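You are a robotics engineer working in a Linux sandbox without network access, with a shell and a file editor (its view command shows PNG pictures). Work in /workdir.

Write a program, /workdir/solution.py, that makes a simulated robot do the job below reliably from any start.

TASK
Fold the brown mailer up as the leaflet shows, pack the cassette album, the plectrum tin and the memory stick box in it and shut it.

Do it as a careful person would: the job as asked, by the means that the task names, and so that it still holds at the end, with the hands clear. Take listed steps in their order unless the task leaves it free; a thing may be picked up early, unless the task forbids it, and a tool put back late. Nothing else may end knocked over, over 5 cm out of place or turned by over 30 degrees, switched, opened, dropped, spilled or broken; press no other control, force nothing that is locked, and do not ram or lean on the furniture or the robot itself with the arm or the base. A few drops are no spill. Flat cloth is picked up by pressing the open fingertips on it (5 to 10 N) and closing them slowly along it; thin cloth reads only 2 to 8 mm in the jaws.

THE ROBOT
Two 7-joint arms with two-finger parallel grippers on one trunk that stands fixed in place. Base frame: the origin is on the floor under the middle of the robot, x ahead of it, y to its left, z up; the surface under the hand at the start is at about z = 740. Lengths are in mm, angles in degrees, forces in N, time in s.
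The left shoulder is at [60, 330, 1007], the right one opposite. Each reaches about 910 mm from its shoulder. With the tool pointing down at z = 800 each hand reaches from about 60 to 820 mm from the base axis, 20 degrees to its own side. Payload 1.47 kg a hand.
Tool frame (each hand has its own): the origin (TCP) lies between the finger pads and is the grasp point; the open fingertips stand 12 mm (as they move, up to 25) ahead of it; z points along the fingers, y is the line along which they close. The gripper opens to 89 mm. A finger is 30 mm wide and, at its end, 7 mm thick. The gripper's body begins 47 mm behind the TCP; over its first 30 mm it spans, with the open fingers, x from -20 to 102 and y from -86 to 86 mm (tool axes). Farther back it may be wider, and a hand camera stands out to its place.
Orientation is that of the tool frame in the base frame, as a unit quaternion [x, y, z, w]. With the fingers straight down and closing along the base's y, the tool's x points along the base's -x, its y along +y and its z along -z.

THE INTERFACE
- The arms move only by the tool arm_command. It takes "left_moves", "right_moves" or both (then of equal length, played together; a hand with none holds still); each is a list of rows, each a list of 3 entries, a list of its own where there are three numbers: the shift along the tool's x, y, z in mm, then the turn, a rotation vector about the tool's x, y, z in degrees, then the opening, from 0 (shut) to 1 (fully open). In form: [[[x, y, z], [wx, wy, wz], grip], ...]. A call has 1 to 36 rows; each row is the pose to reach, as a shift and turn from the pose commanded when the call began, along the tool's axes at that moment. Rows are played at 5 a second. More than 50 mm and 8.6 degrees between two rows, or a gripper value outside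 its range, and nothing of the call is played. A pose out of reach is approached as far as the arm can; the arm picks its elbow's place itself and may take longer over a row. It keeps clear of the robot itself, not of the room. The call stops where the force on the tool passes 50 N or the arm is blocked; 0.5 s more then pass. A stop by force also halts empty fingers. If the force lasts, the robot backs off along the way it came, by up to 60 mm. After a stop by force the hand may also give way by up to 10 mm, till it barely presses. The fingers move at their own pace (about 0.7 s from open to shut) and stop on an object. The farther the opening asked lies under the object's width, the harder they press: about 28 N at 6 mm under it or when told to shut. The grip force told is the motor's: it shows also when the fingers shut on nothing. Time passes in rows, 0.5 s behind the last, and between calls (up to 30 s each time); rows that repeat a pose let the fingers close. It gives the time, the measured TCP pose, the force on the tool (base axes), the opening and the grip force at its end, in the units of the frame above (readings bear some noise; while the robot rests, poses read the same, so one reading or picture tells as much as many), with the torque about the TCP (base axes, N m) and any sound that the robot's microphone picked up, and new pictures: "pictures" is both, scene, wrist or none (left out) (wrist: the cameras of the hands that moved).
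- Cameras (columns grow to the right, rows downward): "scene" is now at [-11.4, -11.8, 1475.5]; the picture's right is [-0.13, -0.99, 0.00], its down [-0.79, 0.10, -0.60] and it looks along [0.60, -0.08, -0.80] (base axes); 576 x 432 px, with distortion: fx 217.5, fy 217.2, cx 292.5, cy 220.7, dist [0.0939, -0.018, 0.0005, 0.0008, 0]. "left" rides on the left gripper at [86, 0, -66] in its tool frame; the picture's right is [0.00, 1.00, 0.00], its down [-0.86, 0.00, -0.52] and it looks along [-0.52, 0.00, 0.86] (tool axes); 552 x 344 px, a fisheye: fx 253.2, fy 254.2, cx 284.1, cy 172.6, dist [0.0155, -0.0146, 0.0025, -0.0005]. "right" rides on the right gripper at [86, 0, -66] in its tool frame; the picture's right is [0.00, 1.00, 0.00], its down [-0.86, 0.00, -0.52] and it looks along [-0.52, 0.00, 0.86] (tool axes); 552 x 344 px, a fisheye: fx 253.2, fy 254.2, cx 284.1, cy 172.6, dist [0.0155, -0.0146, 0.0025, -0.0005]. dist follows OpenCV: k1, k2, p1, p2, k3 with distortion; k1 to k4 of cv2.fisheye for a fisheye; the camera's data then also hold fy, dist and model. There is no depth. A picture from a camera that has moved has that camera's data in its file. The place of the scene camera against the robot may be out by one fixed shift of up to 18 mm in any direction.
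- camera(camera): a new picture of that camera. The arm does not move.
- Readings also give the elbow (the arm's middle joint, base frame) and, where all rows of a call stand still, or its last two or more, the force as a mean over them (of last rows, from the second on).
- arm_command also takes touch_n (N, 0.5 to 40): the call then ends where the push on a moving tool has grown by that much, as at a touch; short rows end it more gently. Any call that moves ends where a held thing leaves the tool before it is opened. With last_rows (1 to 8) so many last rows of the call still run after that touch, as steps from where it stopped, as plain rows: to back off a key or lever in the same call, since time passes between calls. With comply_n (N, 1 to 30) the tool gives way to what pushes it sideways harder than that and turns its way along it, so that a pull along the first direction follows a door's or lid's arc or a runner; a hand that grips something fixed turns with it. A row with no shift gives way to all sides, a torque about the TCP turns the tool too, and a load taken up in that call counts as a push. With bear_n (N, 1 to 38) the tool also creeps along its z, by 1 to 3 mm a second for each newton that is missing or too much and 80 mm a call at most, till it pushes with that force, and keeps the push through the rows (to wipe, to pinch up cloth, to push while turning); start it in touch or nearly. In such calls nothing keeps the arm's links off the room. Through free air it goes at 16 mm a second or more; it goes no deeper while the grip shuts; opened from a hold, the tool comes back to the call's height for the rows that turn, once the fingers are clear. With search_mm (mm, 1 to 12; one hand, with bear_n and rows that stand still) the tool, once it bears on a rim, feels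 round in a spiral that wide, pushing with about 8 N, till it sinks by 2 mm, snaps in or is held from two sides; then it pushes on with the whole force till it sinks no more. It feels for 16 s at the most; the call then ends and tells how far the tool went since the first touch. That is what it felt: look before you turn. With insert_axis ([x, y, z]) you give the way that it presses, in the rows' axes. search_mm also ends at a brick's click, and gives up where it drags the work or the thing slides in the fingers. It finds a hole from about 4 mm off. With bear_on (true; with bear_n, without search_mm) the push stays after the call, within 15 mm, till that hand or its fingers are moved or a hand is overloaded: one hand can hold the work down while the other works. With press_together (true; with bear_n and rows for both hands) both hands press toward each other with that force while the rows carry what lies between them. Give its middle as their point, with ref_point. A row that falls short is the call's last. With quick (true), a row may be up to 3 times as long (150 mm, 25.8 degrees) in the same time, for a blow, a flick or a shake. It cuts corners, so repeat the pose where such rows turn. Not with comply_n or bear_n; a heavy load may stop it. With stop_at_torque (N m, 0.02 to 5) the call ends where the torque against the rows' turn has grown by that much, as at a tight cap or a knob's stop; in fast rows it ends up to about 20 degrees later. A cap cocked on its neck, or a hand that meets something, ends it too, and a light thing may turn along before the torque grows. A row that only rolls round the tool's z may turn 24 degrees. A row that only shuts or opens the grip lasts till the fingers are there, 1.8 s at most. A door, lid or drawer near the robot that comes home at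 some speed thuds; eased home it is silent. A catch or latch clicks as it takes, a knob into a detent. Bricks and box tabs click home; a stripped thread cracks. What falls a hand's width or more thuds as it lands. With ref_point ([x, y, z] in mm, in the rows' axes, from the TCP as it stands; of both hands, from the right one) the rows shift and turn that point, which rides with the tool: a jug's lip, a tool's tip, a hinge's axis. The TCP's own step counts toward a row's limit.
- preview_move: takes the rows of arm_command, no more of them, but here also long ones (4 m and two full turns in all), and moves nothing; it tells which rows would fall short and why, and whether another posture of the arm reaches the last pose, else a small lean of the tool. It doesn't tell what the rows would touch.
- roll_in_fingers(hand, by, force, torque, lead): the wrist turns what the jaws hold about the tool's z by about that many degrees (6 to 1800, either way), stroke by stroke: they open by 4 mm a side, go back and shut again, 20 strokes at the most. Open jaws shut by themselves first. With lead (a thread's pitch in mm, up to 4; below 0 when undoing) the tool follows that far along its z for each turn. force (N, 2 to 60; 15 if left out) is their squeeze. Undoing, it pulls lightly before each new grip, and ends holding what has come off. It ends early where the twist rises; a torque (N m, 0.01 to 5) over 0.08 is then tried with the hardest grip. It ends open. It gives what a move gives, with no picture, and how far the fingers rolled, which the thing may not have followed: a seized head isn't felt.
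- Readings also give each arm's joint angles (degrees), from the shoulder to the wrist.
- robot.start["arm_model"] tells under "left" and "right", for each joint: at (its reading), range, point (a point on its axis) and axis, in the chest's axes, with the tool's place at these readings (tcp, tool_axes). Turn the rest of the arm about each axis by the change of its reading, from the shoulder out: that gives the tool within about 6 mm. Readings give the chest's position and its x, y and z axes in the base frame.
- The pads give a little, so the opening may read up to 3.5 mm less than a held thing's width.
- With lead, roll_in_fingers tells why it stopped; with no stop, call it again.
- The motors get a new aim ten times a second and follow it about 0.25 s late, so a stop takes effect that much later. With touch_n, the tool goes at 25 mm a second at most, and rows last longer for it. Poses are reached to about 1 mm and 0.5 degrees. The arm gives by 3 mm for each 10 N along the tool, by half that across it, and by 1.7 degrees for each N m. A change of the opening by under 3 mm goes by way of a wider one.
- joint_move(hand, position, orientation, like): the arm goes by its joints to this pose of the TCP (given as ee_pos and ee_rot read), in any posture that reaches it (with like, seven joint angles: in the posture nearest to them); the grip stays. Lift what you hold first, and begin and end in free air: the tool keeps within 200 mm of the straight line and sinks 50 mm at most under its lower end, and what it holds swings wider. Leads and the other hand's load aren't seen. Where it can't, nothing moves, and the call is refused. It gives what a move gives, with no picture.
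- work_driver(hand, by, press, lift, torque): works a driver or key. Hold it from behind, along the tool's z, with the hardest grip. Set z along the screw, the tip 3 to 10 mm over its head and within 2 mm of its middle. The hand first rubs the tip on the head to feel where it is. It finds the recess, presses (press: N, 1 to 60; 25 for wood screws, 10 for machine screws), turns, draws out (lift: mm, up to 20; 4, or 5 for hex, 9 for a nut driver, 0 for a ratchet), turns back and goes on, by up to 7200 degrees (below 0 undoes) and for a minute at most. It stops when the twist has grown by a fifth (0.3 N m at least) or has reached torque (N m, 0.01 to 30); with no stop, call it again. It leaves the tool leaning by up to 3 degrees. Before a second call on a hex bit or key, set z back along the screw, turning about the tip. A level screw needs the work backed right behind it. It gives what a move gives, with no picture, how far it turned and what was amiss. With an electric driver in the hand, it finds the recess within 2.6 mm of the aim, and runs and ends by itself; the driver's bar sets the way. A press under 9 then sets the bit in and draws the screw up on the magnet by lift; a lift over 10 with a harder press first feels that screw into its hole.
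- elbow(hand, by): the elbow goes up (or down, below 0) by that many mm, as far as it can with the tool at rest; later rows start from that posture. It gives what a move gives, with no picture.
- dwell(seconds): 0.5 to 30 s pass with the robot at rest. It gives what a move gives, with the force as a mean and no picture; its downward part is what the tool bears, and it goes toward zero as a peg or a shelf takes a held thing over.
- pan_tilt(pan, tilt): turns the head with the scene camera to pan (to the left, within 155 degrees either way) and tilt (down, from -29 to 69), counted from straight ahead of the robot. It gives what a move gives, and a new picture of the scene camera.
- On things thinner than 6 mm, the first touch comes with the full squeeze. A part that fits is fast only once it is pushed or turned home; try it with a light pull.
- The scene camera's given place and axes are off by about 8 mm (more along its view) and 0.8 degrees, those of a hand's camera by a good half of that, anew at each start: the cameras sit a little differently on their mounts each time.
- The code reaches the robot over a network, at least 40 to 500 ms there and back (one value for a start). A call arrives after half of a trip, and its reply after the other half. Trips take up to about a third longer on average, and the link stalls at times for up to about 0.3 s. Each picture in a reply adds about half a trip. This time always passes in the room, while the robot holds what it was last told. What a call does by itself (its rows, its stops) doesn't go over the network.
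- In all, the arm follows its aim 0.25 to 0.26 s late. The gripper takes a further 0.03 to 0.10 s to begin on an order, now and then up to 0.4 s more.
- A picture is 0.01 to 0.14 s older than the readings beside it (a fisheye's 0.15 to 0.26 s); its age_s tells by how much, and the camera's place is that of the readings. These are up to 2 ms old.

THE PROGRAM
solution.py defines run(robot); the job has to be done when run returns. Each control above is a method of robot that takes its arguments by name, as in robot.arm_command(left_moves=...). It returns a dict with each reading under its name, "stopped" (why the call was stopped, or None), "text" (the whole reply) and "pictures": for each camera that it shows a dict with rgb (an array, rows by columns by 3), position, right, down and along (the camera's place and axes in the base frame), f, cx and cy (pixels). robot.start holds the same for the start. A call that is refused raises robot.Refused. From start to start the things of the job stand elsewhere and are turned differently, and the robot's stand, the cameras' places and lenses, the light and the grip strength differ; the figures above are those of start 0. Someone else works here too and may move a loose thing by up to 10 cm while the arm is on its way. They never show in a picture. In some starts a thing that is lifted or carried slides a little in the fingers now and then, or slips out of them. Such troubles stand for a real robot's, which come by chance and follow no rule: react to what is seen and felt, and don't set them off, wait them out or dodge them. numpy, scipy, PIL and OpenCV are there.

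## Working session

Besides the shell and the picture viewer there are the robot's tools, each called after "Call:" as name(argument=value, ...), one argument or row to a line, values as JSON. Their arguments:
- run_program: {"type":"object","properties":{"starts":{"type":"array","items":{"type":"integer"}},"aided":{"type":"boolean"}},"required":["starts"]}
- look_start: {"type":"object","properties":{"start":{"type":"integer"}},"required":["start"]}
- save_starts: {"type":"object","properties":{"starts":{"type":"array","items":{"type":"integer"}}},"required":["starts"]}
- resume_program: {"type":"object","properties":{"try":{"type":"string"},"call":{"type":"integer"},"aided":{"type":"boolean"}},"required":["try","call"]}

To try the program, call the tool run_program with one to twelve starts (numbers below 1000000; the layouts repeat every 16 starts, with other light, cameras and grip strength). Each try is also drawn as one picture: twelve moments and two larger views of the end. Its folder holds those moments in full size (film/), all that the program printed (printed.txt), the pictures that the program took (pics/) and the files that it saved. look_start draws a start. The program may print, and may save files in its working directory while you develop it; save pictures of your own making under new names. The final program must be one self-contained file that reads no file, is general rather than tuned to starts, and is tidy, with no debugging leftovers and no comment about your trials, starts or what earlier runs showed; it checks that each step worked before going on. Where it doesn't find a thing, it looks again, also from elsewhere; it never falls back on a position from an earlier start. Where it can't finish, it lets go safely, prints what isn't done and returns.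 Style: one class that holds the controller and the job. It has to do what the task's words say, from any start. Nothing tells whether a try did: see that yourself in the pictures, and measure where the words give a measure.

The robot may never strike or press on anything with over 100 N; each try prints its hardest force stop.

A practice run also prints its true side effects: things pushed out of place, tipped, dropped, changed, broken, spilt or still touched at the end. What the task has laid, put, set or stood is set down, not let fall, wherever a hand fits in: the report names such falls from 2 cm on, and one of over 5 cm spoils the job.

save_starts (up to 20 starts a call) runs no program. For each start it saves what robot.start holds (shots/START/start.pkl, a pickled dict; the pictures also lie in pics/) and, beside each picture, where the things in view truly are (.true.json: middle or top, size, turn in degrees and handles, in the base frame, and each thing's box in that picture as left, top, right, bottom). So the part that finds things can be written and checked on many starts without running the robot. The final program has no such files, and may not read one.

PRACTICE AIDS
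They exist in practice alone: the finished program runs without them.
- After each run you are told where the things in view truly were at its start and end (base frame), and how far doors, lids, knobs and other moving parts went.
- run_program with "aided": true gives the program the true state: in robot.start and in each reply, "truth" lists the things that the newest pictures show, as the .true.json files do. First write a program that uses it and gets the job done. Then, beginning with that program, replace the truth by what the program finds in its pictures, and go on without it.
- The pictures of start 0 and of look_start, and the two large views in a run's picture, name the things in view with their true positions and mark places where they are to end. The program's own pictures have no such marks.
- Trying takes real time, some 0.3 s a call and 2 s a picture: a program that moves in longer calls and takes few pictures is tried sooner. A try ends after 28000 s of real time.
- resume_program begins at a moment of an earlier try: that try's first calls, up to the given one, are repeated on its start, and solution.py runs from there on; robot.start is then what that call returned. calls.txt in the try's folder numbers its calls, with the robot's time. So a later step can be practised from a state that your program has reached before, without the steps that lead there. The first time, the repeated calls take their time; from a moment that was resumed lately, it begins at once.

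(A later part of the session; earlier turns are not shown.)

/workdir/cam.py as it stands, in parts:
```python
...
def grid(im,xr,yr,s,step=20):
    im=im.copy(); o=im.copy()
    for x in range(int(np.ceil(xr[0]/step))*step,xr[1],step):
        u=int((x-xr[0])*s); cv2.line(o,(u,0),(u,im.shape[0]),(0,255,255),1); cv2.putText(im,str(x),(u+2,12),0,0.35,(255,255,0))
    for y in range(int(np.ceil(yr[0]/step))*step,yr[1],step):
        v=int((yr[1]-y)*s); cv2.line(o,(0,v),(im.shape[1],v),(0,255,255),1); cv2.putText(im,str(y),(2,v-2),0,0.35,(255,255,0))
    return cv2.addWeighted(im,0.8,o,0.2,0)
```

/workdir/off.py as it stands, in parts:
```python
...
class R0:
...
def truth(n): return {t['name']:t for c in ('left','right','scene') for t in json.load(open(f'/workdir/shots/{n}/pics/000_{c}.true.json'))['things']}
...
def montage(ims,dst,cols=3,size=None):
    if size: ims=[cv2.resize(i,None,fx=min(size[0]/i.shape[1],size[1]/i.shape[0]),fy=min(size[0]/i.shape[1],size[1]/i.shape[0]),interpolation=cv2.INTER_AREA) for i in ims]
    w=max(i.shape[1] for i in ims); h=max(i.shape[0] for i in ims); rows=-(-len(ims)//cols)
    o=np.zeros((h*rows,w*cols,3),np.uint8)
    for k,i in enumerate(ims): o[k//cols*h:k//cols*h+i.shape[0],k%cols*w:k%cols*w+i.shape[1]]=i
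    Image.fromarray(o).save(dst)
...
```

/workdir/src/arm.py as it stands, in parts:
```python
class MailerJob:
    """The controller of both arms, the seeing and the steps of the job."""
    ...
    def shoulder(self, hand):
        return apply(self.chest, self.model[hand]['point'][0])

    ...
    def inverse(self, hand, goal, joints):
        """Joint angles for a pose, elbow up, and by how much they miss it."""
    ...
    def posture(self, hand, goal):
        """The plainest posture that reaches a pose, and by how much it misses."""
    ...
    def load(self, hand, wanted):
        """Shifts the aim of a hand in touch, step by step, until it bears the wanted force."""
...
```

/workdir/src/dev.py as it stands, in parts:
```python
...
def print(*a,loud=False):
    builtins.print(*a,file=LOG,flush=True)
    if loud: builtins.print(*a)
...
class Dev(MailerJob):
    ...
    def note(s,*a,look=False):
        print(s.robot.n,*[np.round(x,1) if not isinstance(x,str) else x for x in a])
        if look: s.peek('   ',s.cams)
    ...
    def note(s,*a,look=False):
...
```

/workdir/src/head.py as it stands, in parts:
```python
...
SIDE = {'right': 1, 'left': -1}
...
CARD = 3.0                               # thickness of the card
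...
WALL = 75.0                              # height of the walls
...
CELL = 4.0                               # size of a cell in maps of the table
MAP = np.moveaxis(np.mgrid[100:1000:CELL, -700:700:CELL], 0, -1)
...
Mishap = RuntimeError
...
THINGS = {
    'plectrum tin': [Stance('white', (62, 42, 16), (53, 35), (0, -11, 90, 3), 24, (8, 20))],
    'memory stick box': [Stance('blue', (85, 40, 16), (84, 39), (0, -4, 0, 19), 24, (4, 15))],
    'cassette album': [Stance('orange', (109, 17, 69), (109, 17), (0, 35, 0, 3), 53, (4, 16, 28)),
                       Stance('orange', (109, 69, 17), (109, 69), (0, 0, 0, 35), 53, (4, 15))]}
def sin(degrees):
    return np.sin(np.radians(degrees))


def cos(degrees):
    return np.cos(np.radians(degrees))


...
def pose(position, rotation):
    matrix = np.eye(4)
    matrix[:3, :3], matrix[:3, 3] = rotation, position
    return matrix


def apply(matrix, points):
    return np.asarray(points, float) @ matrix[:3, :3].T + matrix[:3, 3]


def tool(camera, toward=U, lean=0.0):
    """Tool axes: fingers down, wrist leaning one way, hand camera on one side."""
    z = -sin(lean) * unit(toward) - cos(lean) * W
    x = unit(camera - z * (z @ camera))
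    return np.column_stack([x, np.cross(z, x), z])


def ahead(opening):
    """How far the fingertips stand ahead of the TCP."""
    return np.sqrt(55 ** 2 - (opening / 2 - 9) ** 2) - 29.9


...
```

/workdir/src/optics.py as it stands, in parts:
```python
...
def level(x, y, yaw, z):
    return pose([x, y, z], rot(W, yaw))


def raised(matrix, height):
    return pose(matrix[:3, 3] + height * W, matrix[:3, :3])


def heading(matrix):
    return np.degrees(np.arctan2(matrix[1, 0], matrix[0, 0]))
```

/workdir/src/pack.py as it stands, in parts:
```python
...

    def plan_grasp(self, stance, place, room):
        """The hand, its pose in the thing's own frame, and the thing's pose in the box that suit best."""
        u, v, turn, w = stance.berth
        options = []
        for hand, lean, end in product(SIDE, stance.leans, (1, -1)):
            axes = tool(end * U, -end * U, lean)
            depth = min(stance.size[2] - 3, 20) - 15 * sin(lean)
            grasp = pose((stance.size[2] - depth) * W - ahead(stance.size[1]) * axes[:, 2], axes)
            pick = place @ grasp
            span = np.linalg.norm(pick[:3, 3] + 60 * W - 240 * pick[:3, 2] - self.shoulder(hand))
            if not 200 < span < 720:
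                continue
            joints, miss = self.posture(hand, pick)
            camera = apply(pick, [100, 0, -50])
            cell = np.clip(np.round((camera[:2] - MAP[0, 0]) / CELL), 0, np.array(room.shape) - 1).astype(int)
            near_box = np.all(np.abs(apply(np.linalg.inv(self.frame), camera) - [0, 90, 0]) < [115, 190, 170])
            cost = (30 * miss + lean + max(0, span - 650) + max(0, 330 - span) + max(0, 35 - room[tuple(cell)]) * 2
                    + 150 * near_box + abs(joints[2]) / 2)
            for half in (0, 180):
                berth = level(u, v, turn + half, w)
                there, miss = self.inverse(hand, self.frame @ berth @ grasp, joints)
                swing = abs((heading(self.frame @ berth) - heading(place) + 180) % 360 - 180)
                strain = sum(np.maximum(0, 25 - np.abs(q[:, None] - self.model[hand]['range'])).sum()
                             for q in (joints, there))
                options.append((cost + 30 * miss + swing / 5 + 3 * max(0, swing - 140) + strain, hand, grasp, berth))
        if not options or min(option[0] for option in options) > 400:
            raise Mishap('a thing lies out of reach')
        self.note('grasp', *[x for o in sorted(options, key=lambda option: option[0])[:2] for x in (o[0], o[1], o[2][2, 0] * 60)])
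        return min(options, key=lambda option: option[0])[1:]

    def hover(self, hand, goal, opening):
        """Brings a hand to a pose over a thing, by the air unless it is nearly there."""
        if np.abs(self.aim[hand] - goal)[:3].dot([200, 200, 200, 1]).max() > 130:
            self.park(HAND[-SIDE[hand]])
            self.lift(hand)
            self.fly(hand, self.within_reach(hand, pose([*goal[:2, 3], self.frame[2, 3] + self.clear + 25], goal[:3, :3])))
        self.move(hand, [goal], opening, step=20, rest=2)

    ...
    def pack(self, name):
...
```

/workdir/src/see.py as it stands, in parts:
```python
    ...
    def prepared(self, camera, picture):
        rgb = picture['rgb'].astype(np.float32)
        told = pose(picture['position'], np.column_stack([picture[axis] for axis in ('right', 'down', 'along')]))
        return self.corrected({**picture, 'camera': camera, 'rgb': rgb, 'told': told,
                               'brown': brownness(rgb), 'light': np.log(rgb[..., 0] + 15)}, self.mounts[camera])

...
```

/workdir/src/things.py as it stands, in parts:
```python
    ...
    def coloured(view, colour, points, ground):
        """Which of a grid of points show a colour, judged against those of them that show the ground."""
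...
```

Call:
run_program(
  starts=[0,1,3,5,8,13],
  aided=true,
)

```text
start 0: the program ran to its end; ended at 407 s after 191 calls; force stops 0; side effects: none; picture: runs/079_start0/film.png
truly, at the start (base frame, mm): brown mailer middle [457.0, -91.0, 741.0], turned -57.0 degrees; cassette album middle [605.0, 224.0, 774.0], turned 14.0 degrees; brown mailer inside top [460.0, -89.0, 743.0], turned -57.0 degrees; plectrum tin middle [697.0, -332.0, 748.0], turned 170.0 degrees; memory stick box middle [416.0, -341.0, 748.0], turned 29.0 degrees; brown mailer front wall middle [378.0, -142.0, 741.0], turned to -0.0 degrees (shut 90.0, open 0.0); brown mailer left back ear middle [475.0, 52.0, 741.0], turned to 0.0 degrees (shut 90.0, open 0.0); brown mailer right front ear middle [438.0, -234.0, 741.0], turned to -0.0 degrees (shut 90.0, open 0.0); brown mailer left wall top middle [366.0, 49.0, 741.0], turned to 0.0 degrees (shut 90.0, open 0.0); brown mailer left lid wing middle [556.0, 98.0, 741.0], turned to 0.0 degrees (shut 90.0, open 0.0); brown mailer left outer wall middle [389.0, 15.0, 741.0], turned to -0.0 degrees (shut 90.0, open 0.0); brown mailer left inner wall middle [345.0, 83.0, 741.0], turned to 0.0 degrees (shut 90.0, open 0.0); brown mailer left front ear middle [319.0, -48.0, 741.0], turned to -0.0 degrees (shut 90.0, open 0.0); green-dot piano key middle [419.0, -441.0, 748.0], turned -88.0 degrees; brown mailer back wall middle [536.0, -40.0, 741.0], turned to -0.0 degrees (shut 90.0, open 0.0); brown mailer lid middle [613.0, 10.0, 741.0], turned to -0.0 degrees (shut 90.0, open 0.0)
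truly, at the end (base frame, mm): brown mailer middle [429.0, 3.0, 741.0], turned -89.0 degrees; cassette album middle [465.0, 2.0, 777.0], turned 90.0 degrees; brown mailer inside top [433.0, 3.0, 743.0], turned -89.0 degrees; plectrum tin middle [420.0, 4.0, 751.0], turned -180.0 degrees; memory stick box middle [425.0, 5.0, 767.0], turned 90.0 degrees; brown mailer back wall middle [523.0, 4.0, 741.0], turned to 0.0 degrees (shut 90.0, open 0.0); brown mailer left back ear middle [521.0, 114.0, 742.0], turned to 0.0 degrees (shut 90.0, open 0.0); brown mailer right back ear middle [523.0, -106.0, 742.0], turned to 0.0 degrees (shut 90.0, open 0.0); brown mailer front wall middle [335.0, 2.0, 742.0], turned to 0.0 degrees (shut 90.0, open 0.0); brown mailer left outer wall middle [428.0, 129.0, 742.0], turned to 0.0 degrees (shut 90.0, open 0.0); brown mailer right outer wall middle [430.0, -123.0, 741.0], turned to 0.0 degrees (shut 90.0, open 0.0); brown mailer lid middle [616.0, 5.0, 741.0], turned to 0.0 degrees (shut 90.0, open 0.0); brown mailer left front ear middle [335.0, 113.0, 742.0], turned to 0.0 degrees (shut 90.0, open 0.0); brown mailer left wall top middle [427.0, 170.0, 742.0], turned to 0.5 degrees (shut 90.0, open 0.0); brown mailer right front ear middle [337.0, -108.0, 742.0], turned to 0.0 degrees (shut 90.0, open 0.0); brown mailer right wall top middle [431.0, -164.0, 742.0], turned to 0.4 degrees (shut 90.0, open 0.0)
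truly, parts that move: brown mailer front wall turns from 90 (shut) to 0 (open) degrees: -0 at the start, -0 to -0 on the way, 0 at the end; brown mailer left back ear turns from 90 (shut) to 0 (open) degrees: 0 at the start, 0 to 0 on the way, 0 at the end; brown mailer right front ear turns from 90 (shut) to 0 (open) degrees: -0 at the start, -0 to -0 on the way, 0 at the end; brown mailer left wall top turns from 90 (shut) to 0 (open) degrees: 0 at the start, 0 to 0.5 on the way, 0.5 at the end; brown mailer left lid wing turns from 90 (shut) to 0 (open) degrees: 0 at the start, 0 to 0 on the way, 0 at the end; brown mailer left outer wall turns from 90 (shut) to 0 (open) degrees: -0 at the start, -0 to -0 on the way, 0 at the end; brown mailer left inner wall turns from 90 (shut) to 0 (open) degrees: 0 at the start, 0 to 0 on the way, -0 at the end; brown mailer left front ear turns from 90 (shut) to 0 (open) degrees: -0 at the start, -0 to -0 on the way, 0 at the end

start 1: the program ran to its end; ended at 313 s after 149 calls; force stops 0; side effects: none; picture: runs/079_start1/film.png
truly, at the start (base frame, mm): brown mailer middle [440.0, -29.0, 741.0], turned -99.0 degrees; cassette album middle [639.0, 195.0, 774.0], turned -32.0 degrees; brown mailer inside top [444.0, -30.0, 743.0], turned -99.0 degrees; plectrum tin middle [521.0, -358.0, 748.0], turned 122.0 degrees; memory stick box middle [392.0, -361.0, 748.0], turned 141.0 degrees; brown mailer right inner wall middle [408.0, -234.0, 741.0], turned to 0.0 degrees (shut 90.0, open 0.0); brown mailer right wall top middle [414.0, -194.0, 741.0], turned to 0.0 degrees (shut 90.0, open 0.0); brown mailer right outer wall middle [421.0, -154.0, 741.0], turned to -0.0 degrees (shut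 90.0, open 0.0); brown mailer right back ear middle [515.0, -153.0, 741.0], turned to 0.0 degrees (shut 90.0, open 0.0); brown mailer left front ear middle [365.0, 94.0, 741.0], turned to -0.0 degrees (shut 90.0, open 0.0); brown mailer right front ear middle [332.0, -124.0, 741.0], turned to -0.0 degrees (shut 90.0, open 0.0); brown mailer left outer wall middle [459.0, 95.0, 741.0], turned to -0.0 degrees (shut 90.0, open 0.0); brown mailer front wall middle [347.0, -15.0, 741.0], turned to -0.0 degrees (shut 90.0, open 0.0); brown mailer left wall top middle [466.0, 135.0, 741.0], turned to 0.0 degrees (shut 90.0, open 0.0); green-dot piano key middle [370.0, -441.0, 748.0], turned -88.0 degrees; brown mailer right lid wing middle [608.0, -162.0, 741.0], turned to 0.0 degrees (shut 90.0, open 0.0)
truly, at the end (base frame, mm): brown mailer middle [424.0, -8.0, 741.0], turned -92.0 degrees; cassette album middle [460.0, -10.0, 777.0], turned -91.0 degrees; brown mailer inside top [428.0, -9.0, 743.0], turned -92.0 degrees; plectrum tin middle [412.0, -8.0, 751.0], turned 178.0 degrees; memory stick box middle [421.0, -7.0, 767.0], turned 89.0 degrees; brown mailer back wall middle [519.0, -12.0, 741.0], turned to 0.0 degrees (shut 90.0, open 0.0); brown mailer left back ear middle [521.0, 99.0, 742.0], turned to 0.0 degrees (shut 90.0, open 0.0); brown mailer right back ear middle [513.0, -122.0, 742.0], turned to 0.0 degrees (shut 90.0, open 0.0); brown mailer left outer wall middle [429.0, 117.0, 741.0], turned to 0.0 degrees (shut 90.0, open 0.0); brown mailer front wall middle [331.0, -5.0, 742.0], turned to 0.0 degrees (shut 90.0, open 0.0); brown mailer right outer wall middle [420.0, -134.0, 741.0], turned to -0.0 degrees (shut 90.0, open 0.0); brown mailer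 lid middle [611.0, -15.0, 741.0], turned to -0.0 degrees (shut 90.0, open 0.0); brown mailer left front ear middle [336.0, 105.0, 742.0], turned to 0.0 degrees (shut 90.0, open 0.0); brown mailer left wall top middle [430.0, 158.0, 742.0], turned to 0.3 degrees (shut 90.0, open 0.0); brown mailer right front ear middle [328.0, -116.0, 742.0], turned to 0.0 degrees (shut 90.0, open 0.0); brown mailer right wall top middle [419.0, -175.0, 742.0], turned to 0.3 degrees (shut 90.0, open 0.0)
truly, parts that move: brown mailer right inner wall turns from 90 (shut) to 0 (open) degrees: 0 at the start, 0 to 0 on the way, -0 at the end; brown mailer right wall top turns from 90 (shut) to 0 (open) degrees: 0 at the start, 0 to 0.3 on the way, 0.3 at the end; brown mailer right outer wall turns from 90 (shut) to 0 (open) degrees: -0 at the start, -0 to -0 on the way, -0 at the end; brown mailer right back ear turns from 90 (shut) to 0 (open) degrees: 0 at the start, 0 to 0 on the way, 0 at the end; brown mailer left front ear turns from 90 (shut) to 0 (open) degrees: -0 at the start, -0 to -0 on the way, 0 at the end; brown mailer right front ear turns from 90 (shut) to 0 (open) degrees: -0 at the start, -0 to -0 on the way, 0 at the end; brown mailer left outer wall turns from 90 (shut) to 0 (open) degrees: -0 at the start, -0 to -0 on the way, 0 at the end; brown mailer front wall turns from 90 (shut) to 0 (open) degrees: -0 at the start, -0 to -0 on the way, 0 at the end

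start 3: the program ran to its end; ended at 238 s after 128 calls; force stops 0; side effects: none; picture: runs/079_start3/film.png
truly, at the start (base frame, mm): brown mailer middle [375.0, 81.0, 741.0], turned -78.0 degrees; cassette album middle [490.0, 367.0, 774.0], turned -24.0 degrees; brown mailer inside top [379.0, 82.0, 743.0], turned -78.0 degrees; plectrum tin middle [305.0, -125.0, 748.0], turned 96.0 degrees; memory stick box middle [640.0, -194.0, 748.0], turned 30.0 degrees; brown mailer right inner wall middle [417.0, -122.0, 741.0], turned to 0.0 degrees (shut 90.0, open 0.0); brown mailer right wall top middle [409.0, -83.0, 741.0], turned to 0.0 degrees (shut 90.0, open 0.0); brown mailer right outer wall middle [401.0, -43.0, 741.0], turned to -0.0 degrees (shut 90.0, open 0.0); brown mailer left back ear middle [443.0, 208.0, 741.0], turned to 0.0 degrees (shut 90.0, open 0.0); brown mailer right back ear middle [488.0, -8.0, 741.0], turned to 0.0 degrees (shut 90.0, open 0.0); brown mailer left outer wall middle [349.0, 204.0, 741.0], turned to -0.0 degrees (shut 90.0, open 0.0); brown mailer left wall top middle [341.0, 244.0, 741.0], turned to 0.0 degrees (shut 90.0, open 0.0); brown mailer back wall middle [467.0, 100.0, 741.0], turned to -0.0 degrees (shut 90.0, open 0.0); brown mailer left lid wing middle [535.0, 222.0, 741.0], turned to 0.0 degrees (shut 90.0, open 0.0); brown mailer right front ear middle [307.0, -46.0, 741.0], turned to -0.0 degrees (shut 90.0, open 0.0); brown mailer left inner wall middle [333.0, 283.0, 741.0], turned to 0.0 degrees (shut 90.0, open 0.0)
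truly, at the end (base frame, mm): brown mailer middle [405.0, 75.0, 741.0], turned -85.0 degrees; cassette album middle [440.0, 78.0, 777.0], turned -85.0 degrees; brown mailer inside top [409.0, 75.0, 743.0], turned -85.0 degrees; plectrum tin middle [395.0, 74.0, 751.0], turned -175.0 degrees; memory stick box middle [402.0, 73.0, 767.0], turned 95.0 degrees; brown mailer back wall middle [499.0, 83.0, 741.0], turned to 0.0 degrees (shut 90.0, open 0.0); brown mailer left back ear middle [488.0, 192.0, 742.0], turned to 0.0 degrees (shut 90.0, open 0.0); brown mailer right back ear middle [507.0, -27.0, 742.0], turned to 0.0 degrees (shut 90.0, open 0.0); brown mailer front wall middle [312.0, 67.0, 742.0], turned to 0.0 degrees (shut 90.0, open 0.0); brown mailer left outer wall middle [394.0, 200.0, 741.0], turned to 0.0 degrees (shut 90.0, open 0.0); brown mailer right outer wall middle [416.0, -51.0, 741.0], turned to -0.0 degrees (shut 90.0, open 0.0); brown mailer lid middle [591.0, 91.0, 741.0], turned to -0.0 degrees (shut 90.0, open 0.0); brown mailer left front ear middle [303.0, 177.0, 742.0], turned to 0.0 degrees (shut 90.0, open 0.0); brown mailer left wall top middle [391.0, 241.0, 742.0], turned to 0.5 degrees (shut 90.0, open 0.0); brown mailer right front ear middle [322.0, -43.0, 742.0], turned to 0.0 degrees (shut 90.0, open 0.0); brown mailer right wall top middle [420.0, -92.0, 742.0], turned to 0.1 degrees (shut 90.0, open 0.0)
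truly, parts that move: brown mailer right inner wall turns from 90 (shut) to 0 (open) degrees: 0 at the start, 0 to 0 on the way, -0 at the end; brown mailer right wall top turns from 90 (shut) to 0 (open) degrees: 0 at the start, 0 to 0.1 on the way, 0.1 at the end; brown mailer right outer wall turns from 90 (shut) to 0 (open) degrees: -0 at the start, -0 to -0 on the way, -0 at the end; brown mailer left back ear turns from 90 (shut) to 0 (open) degrees: 0 at the start, 0 to 0 on the way, 0 at the end; brown mailer right back ear turns from 90 (shut) to 0 (open) degrees: 0 at the start, 0 to 0 on the way, 0 at the end; brown mailer left outer wall turns from 90 (shut) to 0 (open) degrees: -0 at the start, -0 to -0 on the way, 0 at the end; brown mailer left wall top turns from 90 (shut) to 0 (open) degrees: 0 at the start, 0 to 0.5 on the way, 0.5 at the end; brown mailer back wall turns from 90 (shut) to 0 (open) degrees: -0 at the start, -0 to -0 on the way, 0 at the end

start 5: the program ran to its end; ended at 361 s after 175 calls; force stops 0; side effects: none; picture: runs/079_start5/film.png
truly, at the start (base frame, mm): brown mailer middle [350.0, 21.0, 741.0], turned -108.0 degrees; cassette album middle [579.0, 330.0, 774.0], turned -32.0 degrees; brown mailer inside top [354.0, 19.0, 743.0], turned -108.0 degrees; plectrum tin middle [633.0, -265.0, 748.0], turned -140.0 degrees; memory stick box middle [424.0, -240.0, 748.0], turned 9.0 degrees; brown mailer left lid wing middle [560.0, 62.0, 741.0], turned to 0.0 degrees (shut 90.0, open 0.0); brown mailer left back ear middle [473.0, 96.0, 741.0], turned to 0.0 degrees (shut 90.0, open 0.0); brown mailer left inner wall middle [415.0, 217.0, 741.0], turned to 0.0 degrees (shut 90.0, open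 0.0); brown mailer left wall top middle [403.0, 179.0, 741.0], turned to 0.0 degrees (shut 90.0, open 0.0); brown mailer left outer wall middle [390.0, 140.0, 741.0], turned to -0.0 degrees (shut 90.0, open 0.0); brown mailer lid middle [528.0, -38.0, 741.0], turned to -0.0 degrees (shut 90.0, open 0.0); brown mailer right back ear middle [404.0, -113.0, 741.0], turned to 0.0 degrees (shut 90.0, open 0.0); brown mailer right lid wing middle [494.0, -137.0, 741.0], turned to 0.0 degrees (shut 90.0, open 0.0); brown mailer back wall middle [440.0, -9.0, 741.0], turned to -0.0 degrees (shut 90.0, open 0.0); brown mailer tuck flap middle [612.0, -65.0, 741.0], turned to -0.0 degrees (shut 90.0, open 0.0); microphone body middle [620.0, 490.0, 799.0], turned -90.0 degrees
truly, at the end (base frame, mm): brown mailer middle [422.0, 83.0, 741.0], turned -92.0 degrees; cassette album middle [457.0, 79.0, 777.0], turned -92.0 degrees; brown mailer inside top [426.0, 83.0, 743.0], turned -92.0 degrees; plectrum tin middle [413.0, 83.0, 751.0], turned 178.0 degrees; memory stick box middle [417.0, 85.0, 767.0], turned 88.0 degrees; brown mailer back wall middle [516.0, 80.0, 741.0], turned to 0.0 degrees (shut 90.0, open 0.0); brown mailer right back ear middle [511.0, -30.0, 742.0], turned to 0.0 degrees (shut 90.0, open 0.0); brown mailer right outer wall middle [417.0, -43.0, 742.0], turned to 0.0 degrees (shut 90.0, open 0.0); brown mailer front wall middle [328.0, 87.0, 742.0], turned to 0.0 degrees (shut 90.0, open 0.0); brown mailer left back ear middle [518.0, 190.0, 742.0], turned to 0.0 degrees (shut 90.0, open 0.0); brown mailer left outer wall middle [426.0, 209.0, 742.0], turned to 0.0 degrees (shut 90.0, open 0.0); brown mailer lid middle [608.0, 77.0, 741.0], turned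 to -0.0 degrees (shut 90.0, open 0.0); brown mailer right front ear middle [325.0, -24.0, 742.0], turned to 0.0 degrees (shut 90.0, open 0.0); brown mailer right wall top middle [416.0, -83.0, 742.0], turned to 0.6 degrees (shut 90.0, open 0.0); brown mailer left front ear middle [333.0, 197.0, 742.0], turned to 0.0 degrees (shut 90.0, open 0.0); brown mailer left wall top middle [428.0, 250.0, 742.0], turned to 0.3 degrees (shut 90.0, open 0.0)
truly, parts that move: brown mailer left lid wing turns from 90 (shut) to 0 (open) degrees: 0 at the start, 0 to 0 on the way, 0 at the end; brown mailer left back ear turns from 90 (shut) to 0 (open) degrees: 0 at the start, 0 to 0 on the way, 0 at the end; brown mailer left inner wall turns from 90 (shut) to 0 (open) degrees: 0 at the start, 0 to 0 on the way, -0 at the end; brown mailer left wall top turns from 90 (shut) to 0 (open) degrees: 0 at the start, 0 to 0.3 on the way, 0.3 at the end; brown mailer left outer wall turns from 90 (shut) to 0 (open) degrees: -0 at the start, -0 to -0 on the way, 0 at the end; brown mailer lid turns from 90 (shut) to 0 (open) degrees: -0 at the start, -0 to -0 on the way, -0 at the end; brown mailer right back ear turns from 90 (shut) to 0 (open) degrees: 0 at the start, 0 to 0 on the way, 0 at the end; brown mailer right lid wing turns from 90 (shut) to 0 (open) degrees: 0 at the start, 0 to 0 on the way, 0 at the end

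start 8: the program ran to its end; ended at 302 s after 145 calls; force stops 0; side effects: none; picture: runs/079_start8/film.png
truly, at the start (base frame, mm): brown mailer middle [560.0, 9.0, 741.0], turned -110.0 degrees; cassette album middle [771.0, 167.0, 774.0], turned -42.0 degrees; brown mailer inside top [564.0, 7.0, 743.0], turned -110.0 degrees; plectrum tin middle [746.0, -285.0, 748.0], turned 20.0 degrees; memory stick box middle [620.0, -357.0, 748.0], turned -141.0 degrees; brown mailer left front ear middle [511.0, 144.0, 741.0], turned to -0.0 degrees (shut 90.0, open 0.0); brown mailer front wall middle [472.0, 40.0, 741.0], turned to -0.0 degrees (shut 90.0, open 0.0); brown mailer left outer wall middle [603.0, 127.0, 741.0], turned to -0.0 degrees (shut 90.0, open 0.0); brown mailer left wall top middle [617.0, 166.0, 741.0], turned to 0.0 degrees (shut 90.0, open 0.0); blue-dot piano key middle [520.0, -601.0, 748.0], turned -89.0 degrees; cover strip middle [466.0, -780.0, 749.0], turned -89.0 degrees; brown mailer left inner wall middle [631.0, 203.0, 741.0], turned to 0.0 degrees (shut 90.0, open 0.0); red-dot piano key middle [520.0, -547.0, 748.0], turned -92.0 degrees; brown mailer right front ear middle [436.0, -64.0, 741.0], turned to -0.0 degrees (shut 90.0, open 0.0); black piano key middle [540.0, -492.0, 753.0], turned -89.0 degrees; brown mailer left back ear middle [685.0, 81.0, 741.0], turned to 0.0 degrees (shut 90.0, open 0.0)
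truly, at the end (base frame, mm): brown mailer middle [504.0, 3.0, 741.0], turned -95.0 degrees; cassette album middle [539.0, -1.0, 777.0], turned -94.0 degrees; brown mailer inside top [508.0, 3.0, 743.0], turned -95.0 degrees; plectrum tin middle [493.0, 5.0, 751.0], turned -4.0 degrees; memory stick box middle [500.0, 4.0, 767.0], turned -94.0 degrees; brown mailer back wall middle [598.0, -4.0, 741.0], turned to 0.0 degrees (shut 90.0, open 0.0); brown mailer left back ear middle [605.0, 106.0, 742.0], turned to 0.0 degrees (shut 90.0, open 0.0); brown mailer left outer wall middle [514.0, 129.0, 741.0], turned to -0.0 degrees (shut 90.0, open 0.0); brown mailer front wall middle [411.0, 11.0, 742.0], turned to 0.0 degrees (shut 90.0, open 0.0); brown mailer right back ear middle [588.0, -114.0, 742.0], turned to 0.0 degrees (shut 90.0, open 0.0); brown mailer right outer wall middle [494.0, -122.0, 741.0], turned to -0.0 degrees (shut 90.0, open 0.0); brown mailer lid middle [690.0, -12.0, 741.0], turned to -0.0 degrees (shut 90.0, open 0.0); brown mailer left wall top middle [518.0, 169.0, 742.0], turned to 0.3 degrees (shut 90.0, open 0.0); brown mailer left front ear middle [421.0, 120.0, 742.0], turned to 0.0 degrees (shut 90.0, open 0.0); brown mailer right front ear middle [403.0, -99.0, 742.0], turned to 0.0 degrees (shut 90.0, open 0.0); brown mailer right wall top middle [491.0, -163.0, 742.0], turned to 0.3 degrees (shut 90.0, open 0.0)
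truly, parts that move: brown mailer left front ear turns from 90 (shut) to 0 (open) degrees: -0 at the start, -0 to -0 on the way, 0 at the end; brown mailer front wall turns from 90 (shut) to 0 (open) degrees: -0 at the start, -0 to -0 on the way, 0 at the end; brown mailer left outer wall turns from 90 (shut) to 0 (open) degrees: -0 at the start, -0 to -0 on the way, -0 at the end; brown mailer left wall top turns from 90 (shut) to 0 (open) degrees: 0 at the start, 0 to 0.3 on the way, 0.3 at the end; brown mailer left inner wall turns from 90 (shut) to 0 (open) degrees: 0 at the start, 0 to 0 on the way, 0 at the end; brown mailer right front ear turns from 90 (shut) to 0 (open) degrees: -0 at the start, -0 to -0 on the way, 0 at the end; brown mailer left back ear turns from 90 (shut) to 0 (open) degrees: 0 at the start, 0 to 0 on the way, 0 at the end; brown mailer right inner wall turns from 90 (shut) to 0 (open) degrees: 0 at the start, 0 to 0 on the way, -0 at the end

start 13: the program ran to its end; ended at 549 s after 274 calls; force stops 0; side effects: none; picture: runs/079_start13/film.png
truly, at the start (base frame, mm): brown mailer middle [376.0, 30.0, 741.0], turned -118.0 degrees; cassette album middle [540.0, 320.0, 774.0], turned -29.0 degrees; brown mailer inside top [380.0, 29.0, 743.0], turned -118.0 degrees; plectrum tin middle [433.0, -240.0, 748.0], turned 106.0 degrees; memory stick box middle [247.0, -264.0, 748.0], turned 103.0 degrees; brown mailer left inner wall middle [473.0, 214.0, 741.0], turned to 0.0 degrees (shut 90.0, open 0.0); brown mailer left wall top middle [454.0, 178.0, 741.0], turned to 0.0 degrees (shut 90.0, open 0.0); brown mailer left outer wall middle [435.0, 142.0, 741.0], turned to -0.0 degrees (shut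 90.0, open 0.0); brown mailer left front ear middle [346.0, 171.0, 741.0], turned to -0.0 degrees (shut 90.0, open 0.0); brown mailer left back ear middle [510.0, 85.0, 741.0], turned to 0.0 degrees (shut 90.0, open 0.0); brown mailer right back ear middle [407.0, -110.0, 741.0], turned to 0.0 degrees (shut 90.0, open 0.0); brown mailer right lid wing middle [492.0, -149.0, 741.0], turned to 0.0 degrees (shut 90.0, open 0.0); brown mailer right wall top middle [299.0, -117.0, 741.0], turned to 0.0 degrees (shut 90.0, open 0.0); brown mailer right inner wall middle [280.0, -153.0, 741.0], turned to 0.0 degrees (shut 90.0, open 0.0); brown mailer right outer wall middle [318.0, -81.0, 741.0], turned to -0.0 degrees (shut 90.0, open 0.0); yellow-dot piano key middle [490.0, -348.0, 748.0], turned -90.0 degrees
truly, at the end (base frame, mm): brown mailer middle [408.0, 72.0, 741.0], turned -93.0 degrees; cassette album middle [540.0, 320.0, 774.0], turned -29.0 degrees; brown mailer inside top [412.0, 72.0, 743.0], turned -93.0 degrees; plectrum tin middle [396.0, 74.0, 751.0], turned 176.0 degrees; memory stick box middle [247.0, -264.0, 748.0], turned 103.0 degrees; brown mailer left inner wall middle [420.0, 279.0, 742.0], turned to -0.0 degrees (shut 90.0, open 0.0); brown mailer right inner wall middle [396.0, -135.0, 742.0], turned to -0.0 degrees (shut 90.0, open 0.0); brown mailer left wall top middle [417.0, 239.0, 742.0], turned to 0.4 degrees (shut 90.0, open 0.0); brown mailer right wall top middle [398.0, -94.0, 742.0], turned to 0.7 degrees (shut 90.0, open 0.0); brown mailer left outer wall middle [415.0, 198.0, 742.0], turned to 0.0 degrees (shut 90.0, open 0.0); brown mailer right outer wall middle [400.0, -54.0, 742.0], turned to 0.0 degrees (shut 90.0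, open 0.0); microphone body middle [570.0, 490.0, 799.0], turned -90.0 degrees; green-dot piano key middle [320.0, -341.0, 748.0], turned -88.0 degrees; brown mailer left back ear middle [506.0, 177.0, 742.0], turned to 0.0 degrees (shut 90.0, open 0.0); yellow-dot piano key middle [490.0, -348.0, 748.0], turned -90.0 degrees; brown mailer right back ear middle [494.0, -43.0, 742.0], turned to 0.0 degrees (shut 90.0, open 0.0)
truly, parts that move: brown mailer left inner wall turns from 90 (shut) to 0 (open) degrees: 0 at the start, 0 to 0 on the way, -0 at the end; brown mailer left wall top turns from 90 (shut) to 0 (open) degrees: 0 at the start, 0 to 0.4 on the way, 0.4 at the end; brown mailer left outer wall turns from 90 (shut) to 0 (open) degrees: -0 at the start, -0 to -0 on the way, 0 at the end; brown mailer left front ear turns from 90 (shut) to 0 (open) degrees: -0 at the start, -0 to -0 on the way, 0 at the end; brown mailer left back ear turns from 90 (shut) to 0 (open) degrees: 0 at the start, 0 to 0 on the way, 0 at the end; brown mailer right back ear turns from 90 (shut) to 0 (open) degrees: 0 at the start, 0 to 0 on the way, 0 at the end; brown mailer right lid wing turns from 90 (shut) to 0 (open) degrees: 0 at the start, 0 to 0 on the way, 0 at the end; brown mailer right wall top turns from 90 (shut) to 0 (open) degrees: 0 at the start, 0 to 0.8 on the way, 0.7 at the end
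274 the memory stick box is not in the box
```

```bash
cd /workdir; for s in 0 1 3 5 8; do echo == $s; grep -E "packing|looking|thud|inhand|down|firmer|LOOK|!" runs/079_start$s/log.txt | cut -c1-330; done; echo == 13;  head -40 runs/079_start13/log.txt | cut -c1-300
```

```text
== 0
128 inhand [-2.3  0.2  0.1] 0 41.9
132 inhand [-2.7 -0.  -0.3] 0 41.9
134 down 0.4 [-0.5  0.   0.9] 41.9
154 inhand [0.4 0.7 0.8] 0 39.3
158 inhand [ 0.6 -1.4 -0.1] 0 39.3
160 down 0.4 [-0.2 -0.1 -0.4] 39.3
180 inhand [-0.9 -0.4  0.7] 0 16.8
184 inhand [-0.3  0.6 -0.2] 0 16.8
186 down 0.2 [-0.3 -0.1  0.3] 16.8
== 1
84 inhand [0.7 0.4 0. ] 0 41.9
88 inhand [ 1.5  0.4 -0.3] 0 41.9
90 down 0.1 [0.8 0.6 0.6] 41.9
110 inhand [0.7 0.7 0.8] 0 39.7
114 inhand [ 0.8 -0.2  1.1] 0 39.7
116 down -0.6 [-0.6  0.2  0.5] 39.7
138 inhand [ 1.3 -0.2  0.1] 0 17.3
142 inhand [ 0.8 -0.8 -0.2] 0 16.7
144 down -0.4 [-0.6 -0.6 -0.3] 16.7
== 3
65 inhand [-1.1  0.2  0.1] 0 41.8
69 inhand [-1.8 -0.2  0.4] 0 41.8
71 down 0.4 [-0.1  0.1 -0.3] 41.8
91 inhand [-2.4  0.1 -0.6] 1 39.2
95 inhand [-2.4  0.  -0.1] 1 39.2
97 down 0.6 [ 0.7 -0.4  0.1] 39.2
117 inhand [-0.6  0.3 -0.4] 0 16.9
121 inhand [-0.5  0.  -0.3] 0 16.9
123 down 1.2 [-0.2 -0.7  0.1] 16.9
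== 5
112 inhand [ 2.3  0.4 -0.3] 0 42.2
116 inhand [ 2.5  0.4 -0.1] 0 42.2
118 down 0.1 [0.5 0.5 0.5] 42.2
138 inhand [0.8 0.1 0.4] 1 39.2
142 inhand [1.  0.3 0.2] 1 39.2
144 down 0.3 [0.3 0.8 0.5] 39.2
164 inhand [-1.2 -0.8  0.4] 0 17.2
168 inhand [-1.7  0.3  0.3] 0 16.9
170 down 0.3 [ 0.3 -0.4  1.1] 16.9
== 8
82 inhand [-0.2 -0.1  0.1] 0 41.9
86 inhand [-0.6 -0.5 -0.3] 0 41.9
88 down 0.6 [ 1.2 -0.8  0.6] 41.9
108 inhand [-0.3  0.2 -0.2] 0 39.4
112 inhand [-0.8  0.2 -0. ] 0 39.4
114 down 0.1 [-1.  -0.4 -0.5] 39.4
134 inhand [-0.9 -0.5 -0.1] 0 17.2
138 inhand [-0.6 -0.3 -0.2] 0 17.2
140 down 0.2 [ 0.7 -0.2  0.2] 17.2
== 13
115 placed t=255 err [ 0.1  0.4 -0.4]
118   seen scene white 16 67/67 [310.3  37.6   0. ] ('err', [-5.6, 0.5, -0.3, -2.1], 0)
118 grasp 22.7 right 8.4 29.7 right 8.4
122   seen right white 16 67/55 [311.8  43.3   0. ] ('err', [0.0, -1.4, -0.3, 0.9], 0)
122 grasp 22.1 right 8.4 30.3 right 8.4
124   seen right white 16 68/56 [311.8  43.3   0. ] ('err', [0.0, -1.4, -0.3, 0.3], 0)
127 picked 41.9 24.1 [-0.   0.2 -0.1]
129 inhand [ 1.7 -0.1  0. ] 0 41.9
133 inhand [1.8 0.4 0.2] 0 41.9
135 down 0.5 [-0.5  0.9  0.9] 41.9
140   seen right white 16 58/55 [  0.6 -11.    3. ] ('err', [1.0, -1.0, -0.3, 1.0], 0)
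144   seen scene blue 16 63/81 [ 344.  -141.7    0. ] ('err', [-1.1, 2.0, -0.3, -0.0], 0)
144 grasp 58.8 left 4.2 77.4 left 4.2
looking for the memory stick box: a place is out of the reach of the left arm
147   seen scene blue 16 65/81 [ 344.  -141.3    0. ] ('err', [-0.7, 1.9, -0.3, -0.1], 0)
147 grasp 58.2 left 4.2 77.4 left 4.2
looking for the memory stick box: a place is out of the reach of the left arm
150   seen right blue 16 42/45 [-237.1  105.3    0. ] ('err', [280.3, 567.3, -0.3, 58.3], 0)
150 grasp 35.4 left 4.2 36.4 left 4.2
154   seen left blue 16 26/0 [-267.6  119.     0. ] ('err', [295.7, 596.9, -0.3, 49.2], 0)
looking for the memory stick box: the memory stick box is not where it was seen
158   seen left blue 16 42/54 [ 324.7 -137.4    0. ] ('err', [4.4, 20.9, -0.3, 38.8], 0)
158 grasp 29.2 left 4.2 37.3 left 4.2
looking for the memory stick box: a move was refused: it found no way there; nothing moved
packing the memory stick box: the memory stick box was not found t: 349.4
left_ee_pos: [442.3, 479.7, 1022.3]
left_ee_rot: [0.717, 0.675, -0.128, 0.12]
left_force: [-0.2, -0.5, -0.2]
left_wrist_torque: [0.0, 0.01, 0.04]
left_opening: 64.4
left_grasp_force: 0.0
left_joint angles: [-26.1, -4.6, -4.6, 112.8, 16.3, 83.7, 52.4]
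left_elbow: [82.5, 346.4, 1303.0]
right_ [array([253.7,  10.4, 271.7]), array([-401.2,    9.9,  263.8])]
{'name': 'memory stick box', 'centre': [247.0, -264.0, 748.0], 'size': [85.0, 40.0, 16.0], 'yaw': 103.0, 'tilt': 0, 'foot_top_z': [740.0, 756.0]}
170   seen scene blue 16 62/81 [ 343.2 -142.1    0. ] ('err', [-1.1, 2.0, -0.3, -0.0], 0)
170 grasp 58.8 left 4.2 77.4 left 4.2
looking for the memory stick box: a place is out of the reach of the left arm
173   seen scene blue 16 66/81 [ 343.1 -141.7    0. ] ('err', [-0.7, 2.0, -0.3, -0.4], 0)
173 grasp 56.1 left 4.2 77.3 left 4.2
```

```bash
cd /workdir && python3 - <<'E'
import sys; sys.path.insert(0,'/workdir')
from off import *
j=MailerJob(R0(13)); j.frame=level(408,72,-93,740)
place=level(247,-264,103,740)
for hand in SIDE:
  for lean in (4,15,30,40):
    for end in (1,-1):
        axes = tool(end * U, -end * U, lean)
        g=place@pose(8*W-24*axes[:,2],axes)
        out=[]
        for r in (0,130,220):
            q,m=j.posture(hand,raised(g,r)); out.append('%s m%.0f'%(q.round().astype(int),m))
        print(hand,lean,end,round(np.linalg.norm(g[:3,3]-240*g[:3,2]-j.shoulder(hand))),*out)
for n in range(16):
    T=truth(n); print(n,*['%s %s'%(k[:3],np.array(T[k]['centre'][:2]+[T[k]['yaw']]).astype(int)) for k in THINGS if k in T])
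E
```

```text
right 4 1 197 [ 15 -34   3 177  11  30 -95] m79 [ 15 -60   0 171   4  69 -90] m0 [ 15 -60   0 156   4  84 -89] m0
right 4 -1 201 [ 23 -32  -2 177 -10  30 107] m67 [ 24 -58   0 170  -4  69 102] m0 [ 24 -59   0 156  -4  84 102] m0
right 15 1 202 [   6  -29    4  177   32   33 -122] m49 [   2  -57    0  171   15   70 -107] m0 [   0  -59    0  157   14   86 -104] m0
right 15 -1 217 [ 31 -25   0 177 -27  34 131] m17 [ 36 -52   0 168 -14  71 119] m0 [ 37 -55   1 154 -13  87 116] m0
right 30 1 228 [  -6  -17   -1  175   44   42 -148] m0 [ -14  -47   -1  168   27   76 -128] m0 [ -16  -52   -1  156   25   92 -122] m0
right 30 -1 252 [ 44 -12   1 170 -37  45 153] m0 [ 49 -40   1 163 -24  76 137] m0 [ 51 -45   1 152 -22  93 131] m0
right 40 1 253 [ -16   -7   -1  169   46   51 -160] m0 [ -22  -37   -1  165   32   80 -139] m0 [ -24  -45   -1  155   30   96 -132] m0
right 40 -1 281 [ 51  -2   1 164 -38  53 162] m0 [ 56 -29   1 160 -28  81 146] m0 [ 58 -37   1 150 -27  97 139] m0
left 4 1 641 [ 80  47 -10  81   8  57 171] m1 [ 81  38 -12  74   7  73 171] m3 [ 80  37 -13  61   7  87 171] m5
left 4 -1 605 [72 40  0 94  0 42 -5] m0 [72 29  0 89  0 58 -5] m0 [72 26  0 78  0 71 -5] m0
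left 15 1 691 [ 80  60 -13  57  10  79 171] m3 [ 79  55 -14  44   9  97 171] m6 [ 74  62  -7  17   5 116 171] m24
left 15 -1 555 [ 72  35   0 108   3  22  -7] m0 [ 72  22   0 104   2  39  -6] m0 [72 17  0 96  2 52 -6] m0
left 30 1 755 [ 74  88  -4   6   2 114 171] m45 [ 75  62  -6  35   3 112 171] m59 [ 75  50  -4  42   1 113 171] m72
left 30 -1 492 [ 67  34   6 121   7  -5 -13] m0 [ 72  16   1 121   9  13 -13] m0 [ 72   8   0 115   5  27  -9] m0
left 40 1 794 [ 75  71  -4  39   1 107 171] m84 [ 75  69  -4  23   1 121 171] m91 [ 76  58  -9  33   3 127 171] m117
left 40 -1 458 [ 66  37   4 126  -8 -23  -1] m0 [ 55  17  16 129  -8  -5   0] m0 [ 73   6   0 125  15  10 -17] m0
0 ple [ 697 -332  170] mem [ 416 -341   29] cas [605 224  14]
1 ple [ 521 -358  122] mem [ 392 -361  141] cas [639 195 -32]
2 ple [ 553 -129   42] mem [ 522 -217   23] cas [769 272 -34]
3 ple [ 305 -125   96] mem [ 640 -194   30] cas [490 367 -24]
4 ple [ 628 -349 -155] mem [ 530 -354  -99] cas [680 163 -20]
5 ple [ 633 -265 -140] mem [ 424 -240    9] cas [579 330 -32]
6 ple [ 468 -345  103] mem [ 675 -238   62] cas [694 200 -29]
7 ple [ 683 -122  -76] mem [ 424 -164   37] cas [668 421 -12]
8 ple [ 746 -285   20] mem [ 620 -357 -141] cas [771 167 -42]
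9 ple [ 527 -392   69] mem [ 356 -375   14] cas [693 179   1]
10 ple [ 468 -276  135] mem [ 604 -242   58] cas [699 277 -21]
11 ple [ 563 -238  140] mem [ 466 -198   44] cas [624 366 -32]
12 ple [ 643 -117 -170] mem [ 540 -175  179] cas [564 294 -25]
13 ple [ 433 -240  106] mem [ 247 -264  103] cas [540 320 -29]
14 ple [ 677 -274  -96] mem [ 436 -316   82] cas [657 246 -42]
15 ple [ 535 -210  -44] mem [ 308 -288  180] cas [602 230  -5]
```

```bash
cd /workdir && python3 - <<'E'
p='/workdir/src/pack.py'; t=open(p).read()
i=t.index("    def plan_grasp("); k=t.index("    def hover(")
t=t[:i]+'''    def plan_grasp(self, stance, place, room):
        """The hand, its pose in the thing's own frame, and the thing's pose in the box that suit best.

        The hand leans along the thing, with its camera on the raised side.
        """
        u, v, turn, w = stance.berth
        options = []
        for hand, lean, end in product(SIDE, stance.leans, (1, -1)):
            axes = tool(end * U, -end * U, lean)
            height = stance.size[2] - min(stance.size[2] - 3, 20) + 15 * sin(lean)
            grasp = pose(height * W - ahead(stance.size[1]) * axes[:, 2], axes)
            pick = place @ grasp
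            span = np.linalg.norm(pick[:3, 3] + 60 * W - 240 * pick[:3, 2] - self.shoulder(hand))
            if not 225 < span < 720:
                continue
            joints, miss = self.posture(hand, pick)
            camera = apply(pick, [100, 0, -50])
            cell = np.clip(np.round((camera[:2] - MAP[0, 0]) / CELL), 0, np.array(room.shape) - 1).astype(int)
            near_box = np.all(np.abs(apply(np.linalg.inv(self.frame), camera) - [0, 90, 0]) < [115, 190, 170])
            cost = (30 * miss + lean + max(0, span - 650) + max(0, 310 - span) / 2 + max(0, 35 - room[tuple(cell)]) * 2
                    + 150 * near_box + max(0, SIDE[hand] * pick[1, 3] - 100) + abs(joints[2]) / 2
                    + 60 * self.grasps[stance, hand, lean, end])
            rim_reach = ((WALL + CARD - w - height) * sin(lean) + 20) / cos(lean)
            for half in (0, 180):
                berth = level(u, v, turn + half, w)
                if (np.abs(apply(berth, -end * rim_reach * U))[:2] < [74, 50]).all():
                    there, miss = self.inverse(hand, self.frame @ berth @ grasp, joints)
                    swing = abs((heading(self.frame @ berth) - heading(place) + 180) % 360 - 180)
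                    limits = np.abs(np.array([joints, there])[..., None] - self.model[hand]['range'])
                    options.append((cost + 30 * miss + swing / 5 + 3 * max(0, swing - 140)
                                    + np.maximum(0, 20 - limits).sum(), Grasp(hand, grasp, berth, (stance, hand, lean, end))))
        if not options or min(cost for cost, _ in options) > 500:
            raise Mishap('a thing lies out of reach')
        self.note('grasp', *[x for o in sorted(options, key=lambda option: option[0])[:2] for x in (o[0], *o[1].kind[1:])])
        return min(options, key=lambda option: option[0])[1]

'''+t[k:]
open(p,'w').write(t)
E
sed -n '/def hover/,/def pick/p' src/pack.py
```

```text
    def hover(self, hand, goal, opening):
        """Brings a hand to a pose over a thing, by the air unless it is nearly there."""
        if np.abs(self.aim[hand] - goal)[:3].dot([200, 200, 200, 1]).max() > 130:
            self.park(HAND[-SIDE[hand]])
            self.lift(hand)
            self.fly(hand, self.within_reach(hand, pose([*goal[:2, 3], self.frame[2, 3] + self.clear + 25], goal[:3, :3])))
        self.move(hand, [goal], opening, step=20, rest=2)

    def candidates(self, name, room):
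        """Stances and places in which a thing may lie on the table, as seen from several sides."""
        for out, camera in ((400, 'scene'), (250, 'scene'), (400, 'right'), (400, 'left')):
            for hand in SIDE:
                self.park(hand, out)
            view = self.view(camera)
            if camera == 'scene':
                room[:] = self.surroundings(view)[0]
            yield from self.spot(view, name)

    def home_in(self, name, stance, place, room, rises):
        """Comes down over a thing, looking at it on the way; gives its stance and place and the grasp."""
        for rise in rises:
            hand, grasp, berth = self.plan_grasp(stance, place, room)
            for _ in range(3):
                goal = raised(place @ grasp, rise)
                self.hover(hand, self.within_reach(hand, goal) if rise > 100 else goal, min(stance.size[1] + 24, OPEN))
                view, before = self.view(hand), place
                fits = [(*self.outline(view, each, place, rise / 3, rise / 3), each) for each in THINGS[name]]
                quality, place, seen = max(fits, key=lambda fit: fit[0])
                if quality < SURE:
                    raise Mishap(f'the {name} is not where it was seen')
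                if seen is not stance and rise < 100:
                    raise Mishap(f'the {name} has turned over')
                stance = seen
                if rise > 100 or np.linalg.norm(place[:3, 3] - before[:3, 3]) < 6:
                    break
        return stance, place, hand, grasp, berth

    def pick(self, hand, stance, goal):
```

```bash
cd /workdir && cat > o14.py <<'E'
from off import *
import glob
j=MailerJob(R0(12)); ims=[]
for run in sys.argv[1:]:
    R=pickle.load(open(f'runs/{run}/records.pkl','rb')); out=[]
    for r in R:
        if r['tag']!='outline': continue
        st,P=r['fit']; j.frame,j.mounts=r['frame'],r['mounts']
        if np.abs((np.linalg.inv(j.frame)@P)[:2,3]).max()>60 or P[2,3]>800: continue
        c,p,_=r['shots'][-1]; v=j.prepared(c,p)
        a=[]
        for name,S in THINGS.items():
            s=S[0]; grid=np.moveaxis(np.mgrid[-78:79:2,-54:55:2,0:1][...,0],0,-1)+(s.berth[3]+s.size[2])*W
            a.append(int(4*j.coloured(v,s.colour,apply(j.frame,grid),np.abs(grid[...,0])>58).sum()))
        out.append((st[0],a)); ims.append(np.uint8(p['rgb']))
    print(run,out)
montage(ims[-9:],'v/a.png',3,(440,280))
E
python3 o14.py 079_start0 079_start1 079_start3 079_start5 079_start8 077_start12
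```

```text
Traceback (most recent call last):
  File "/workdir/o14.py", line 8, in <module>
    st,P=r['fit']; j.frame,j.mounts=r['frame'],r['mounts']
         ~^^^^^^^
KeyError: 'fit'
```

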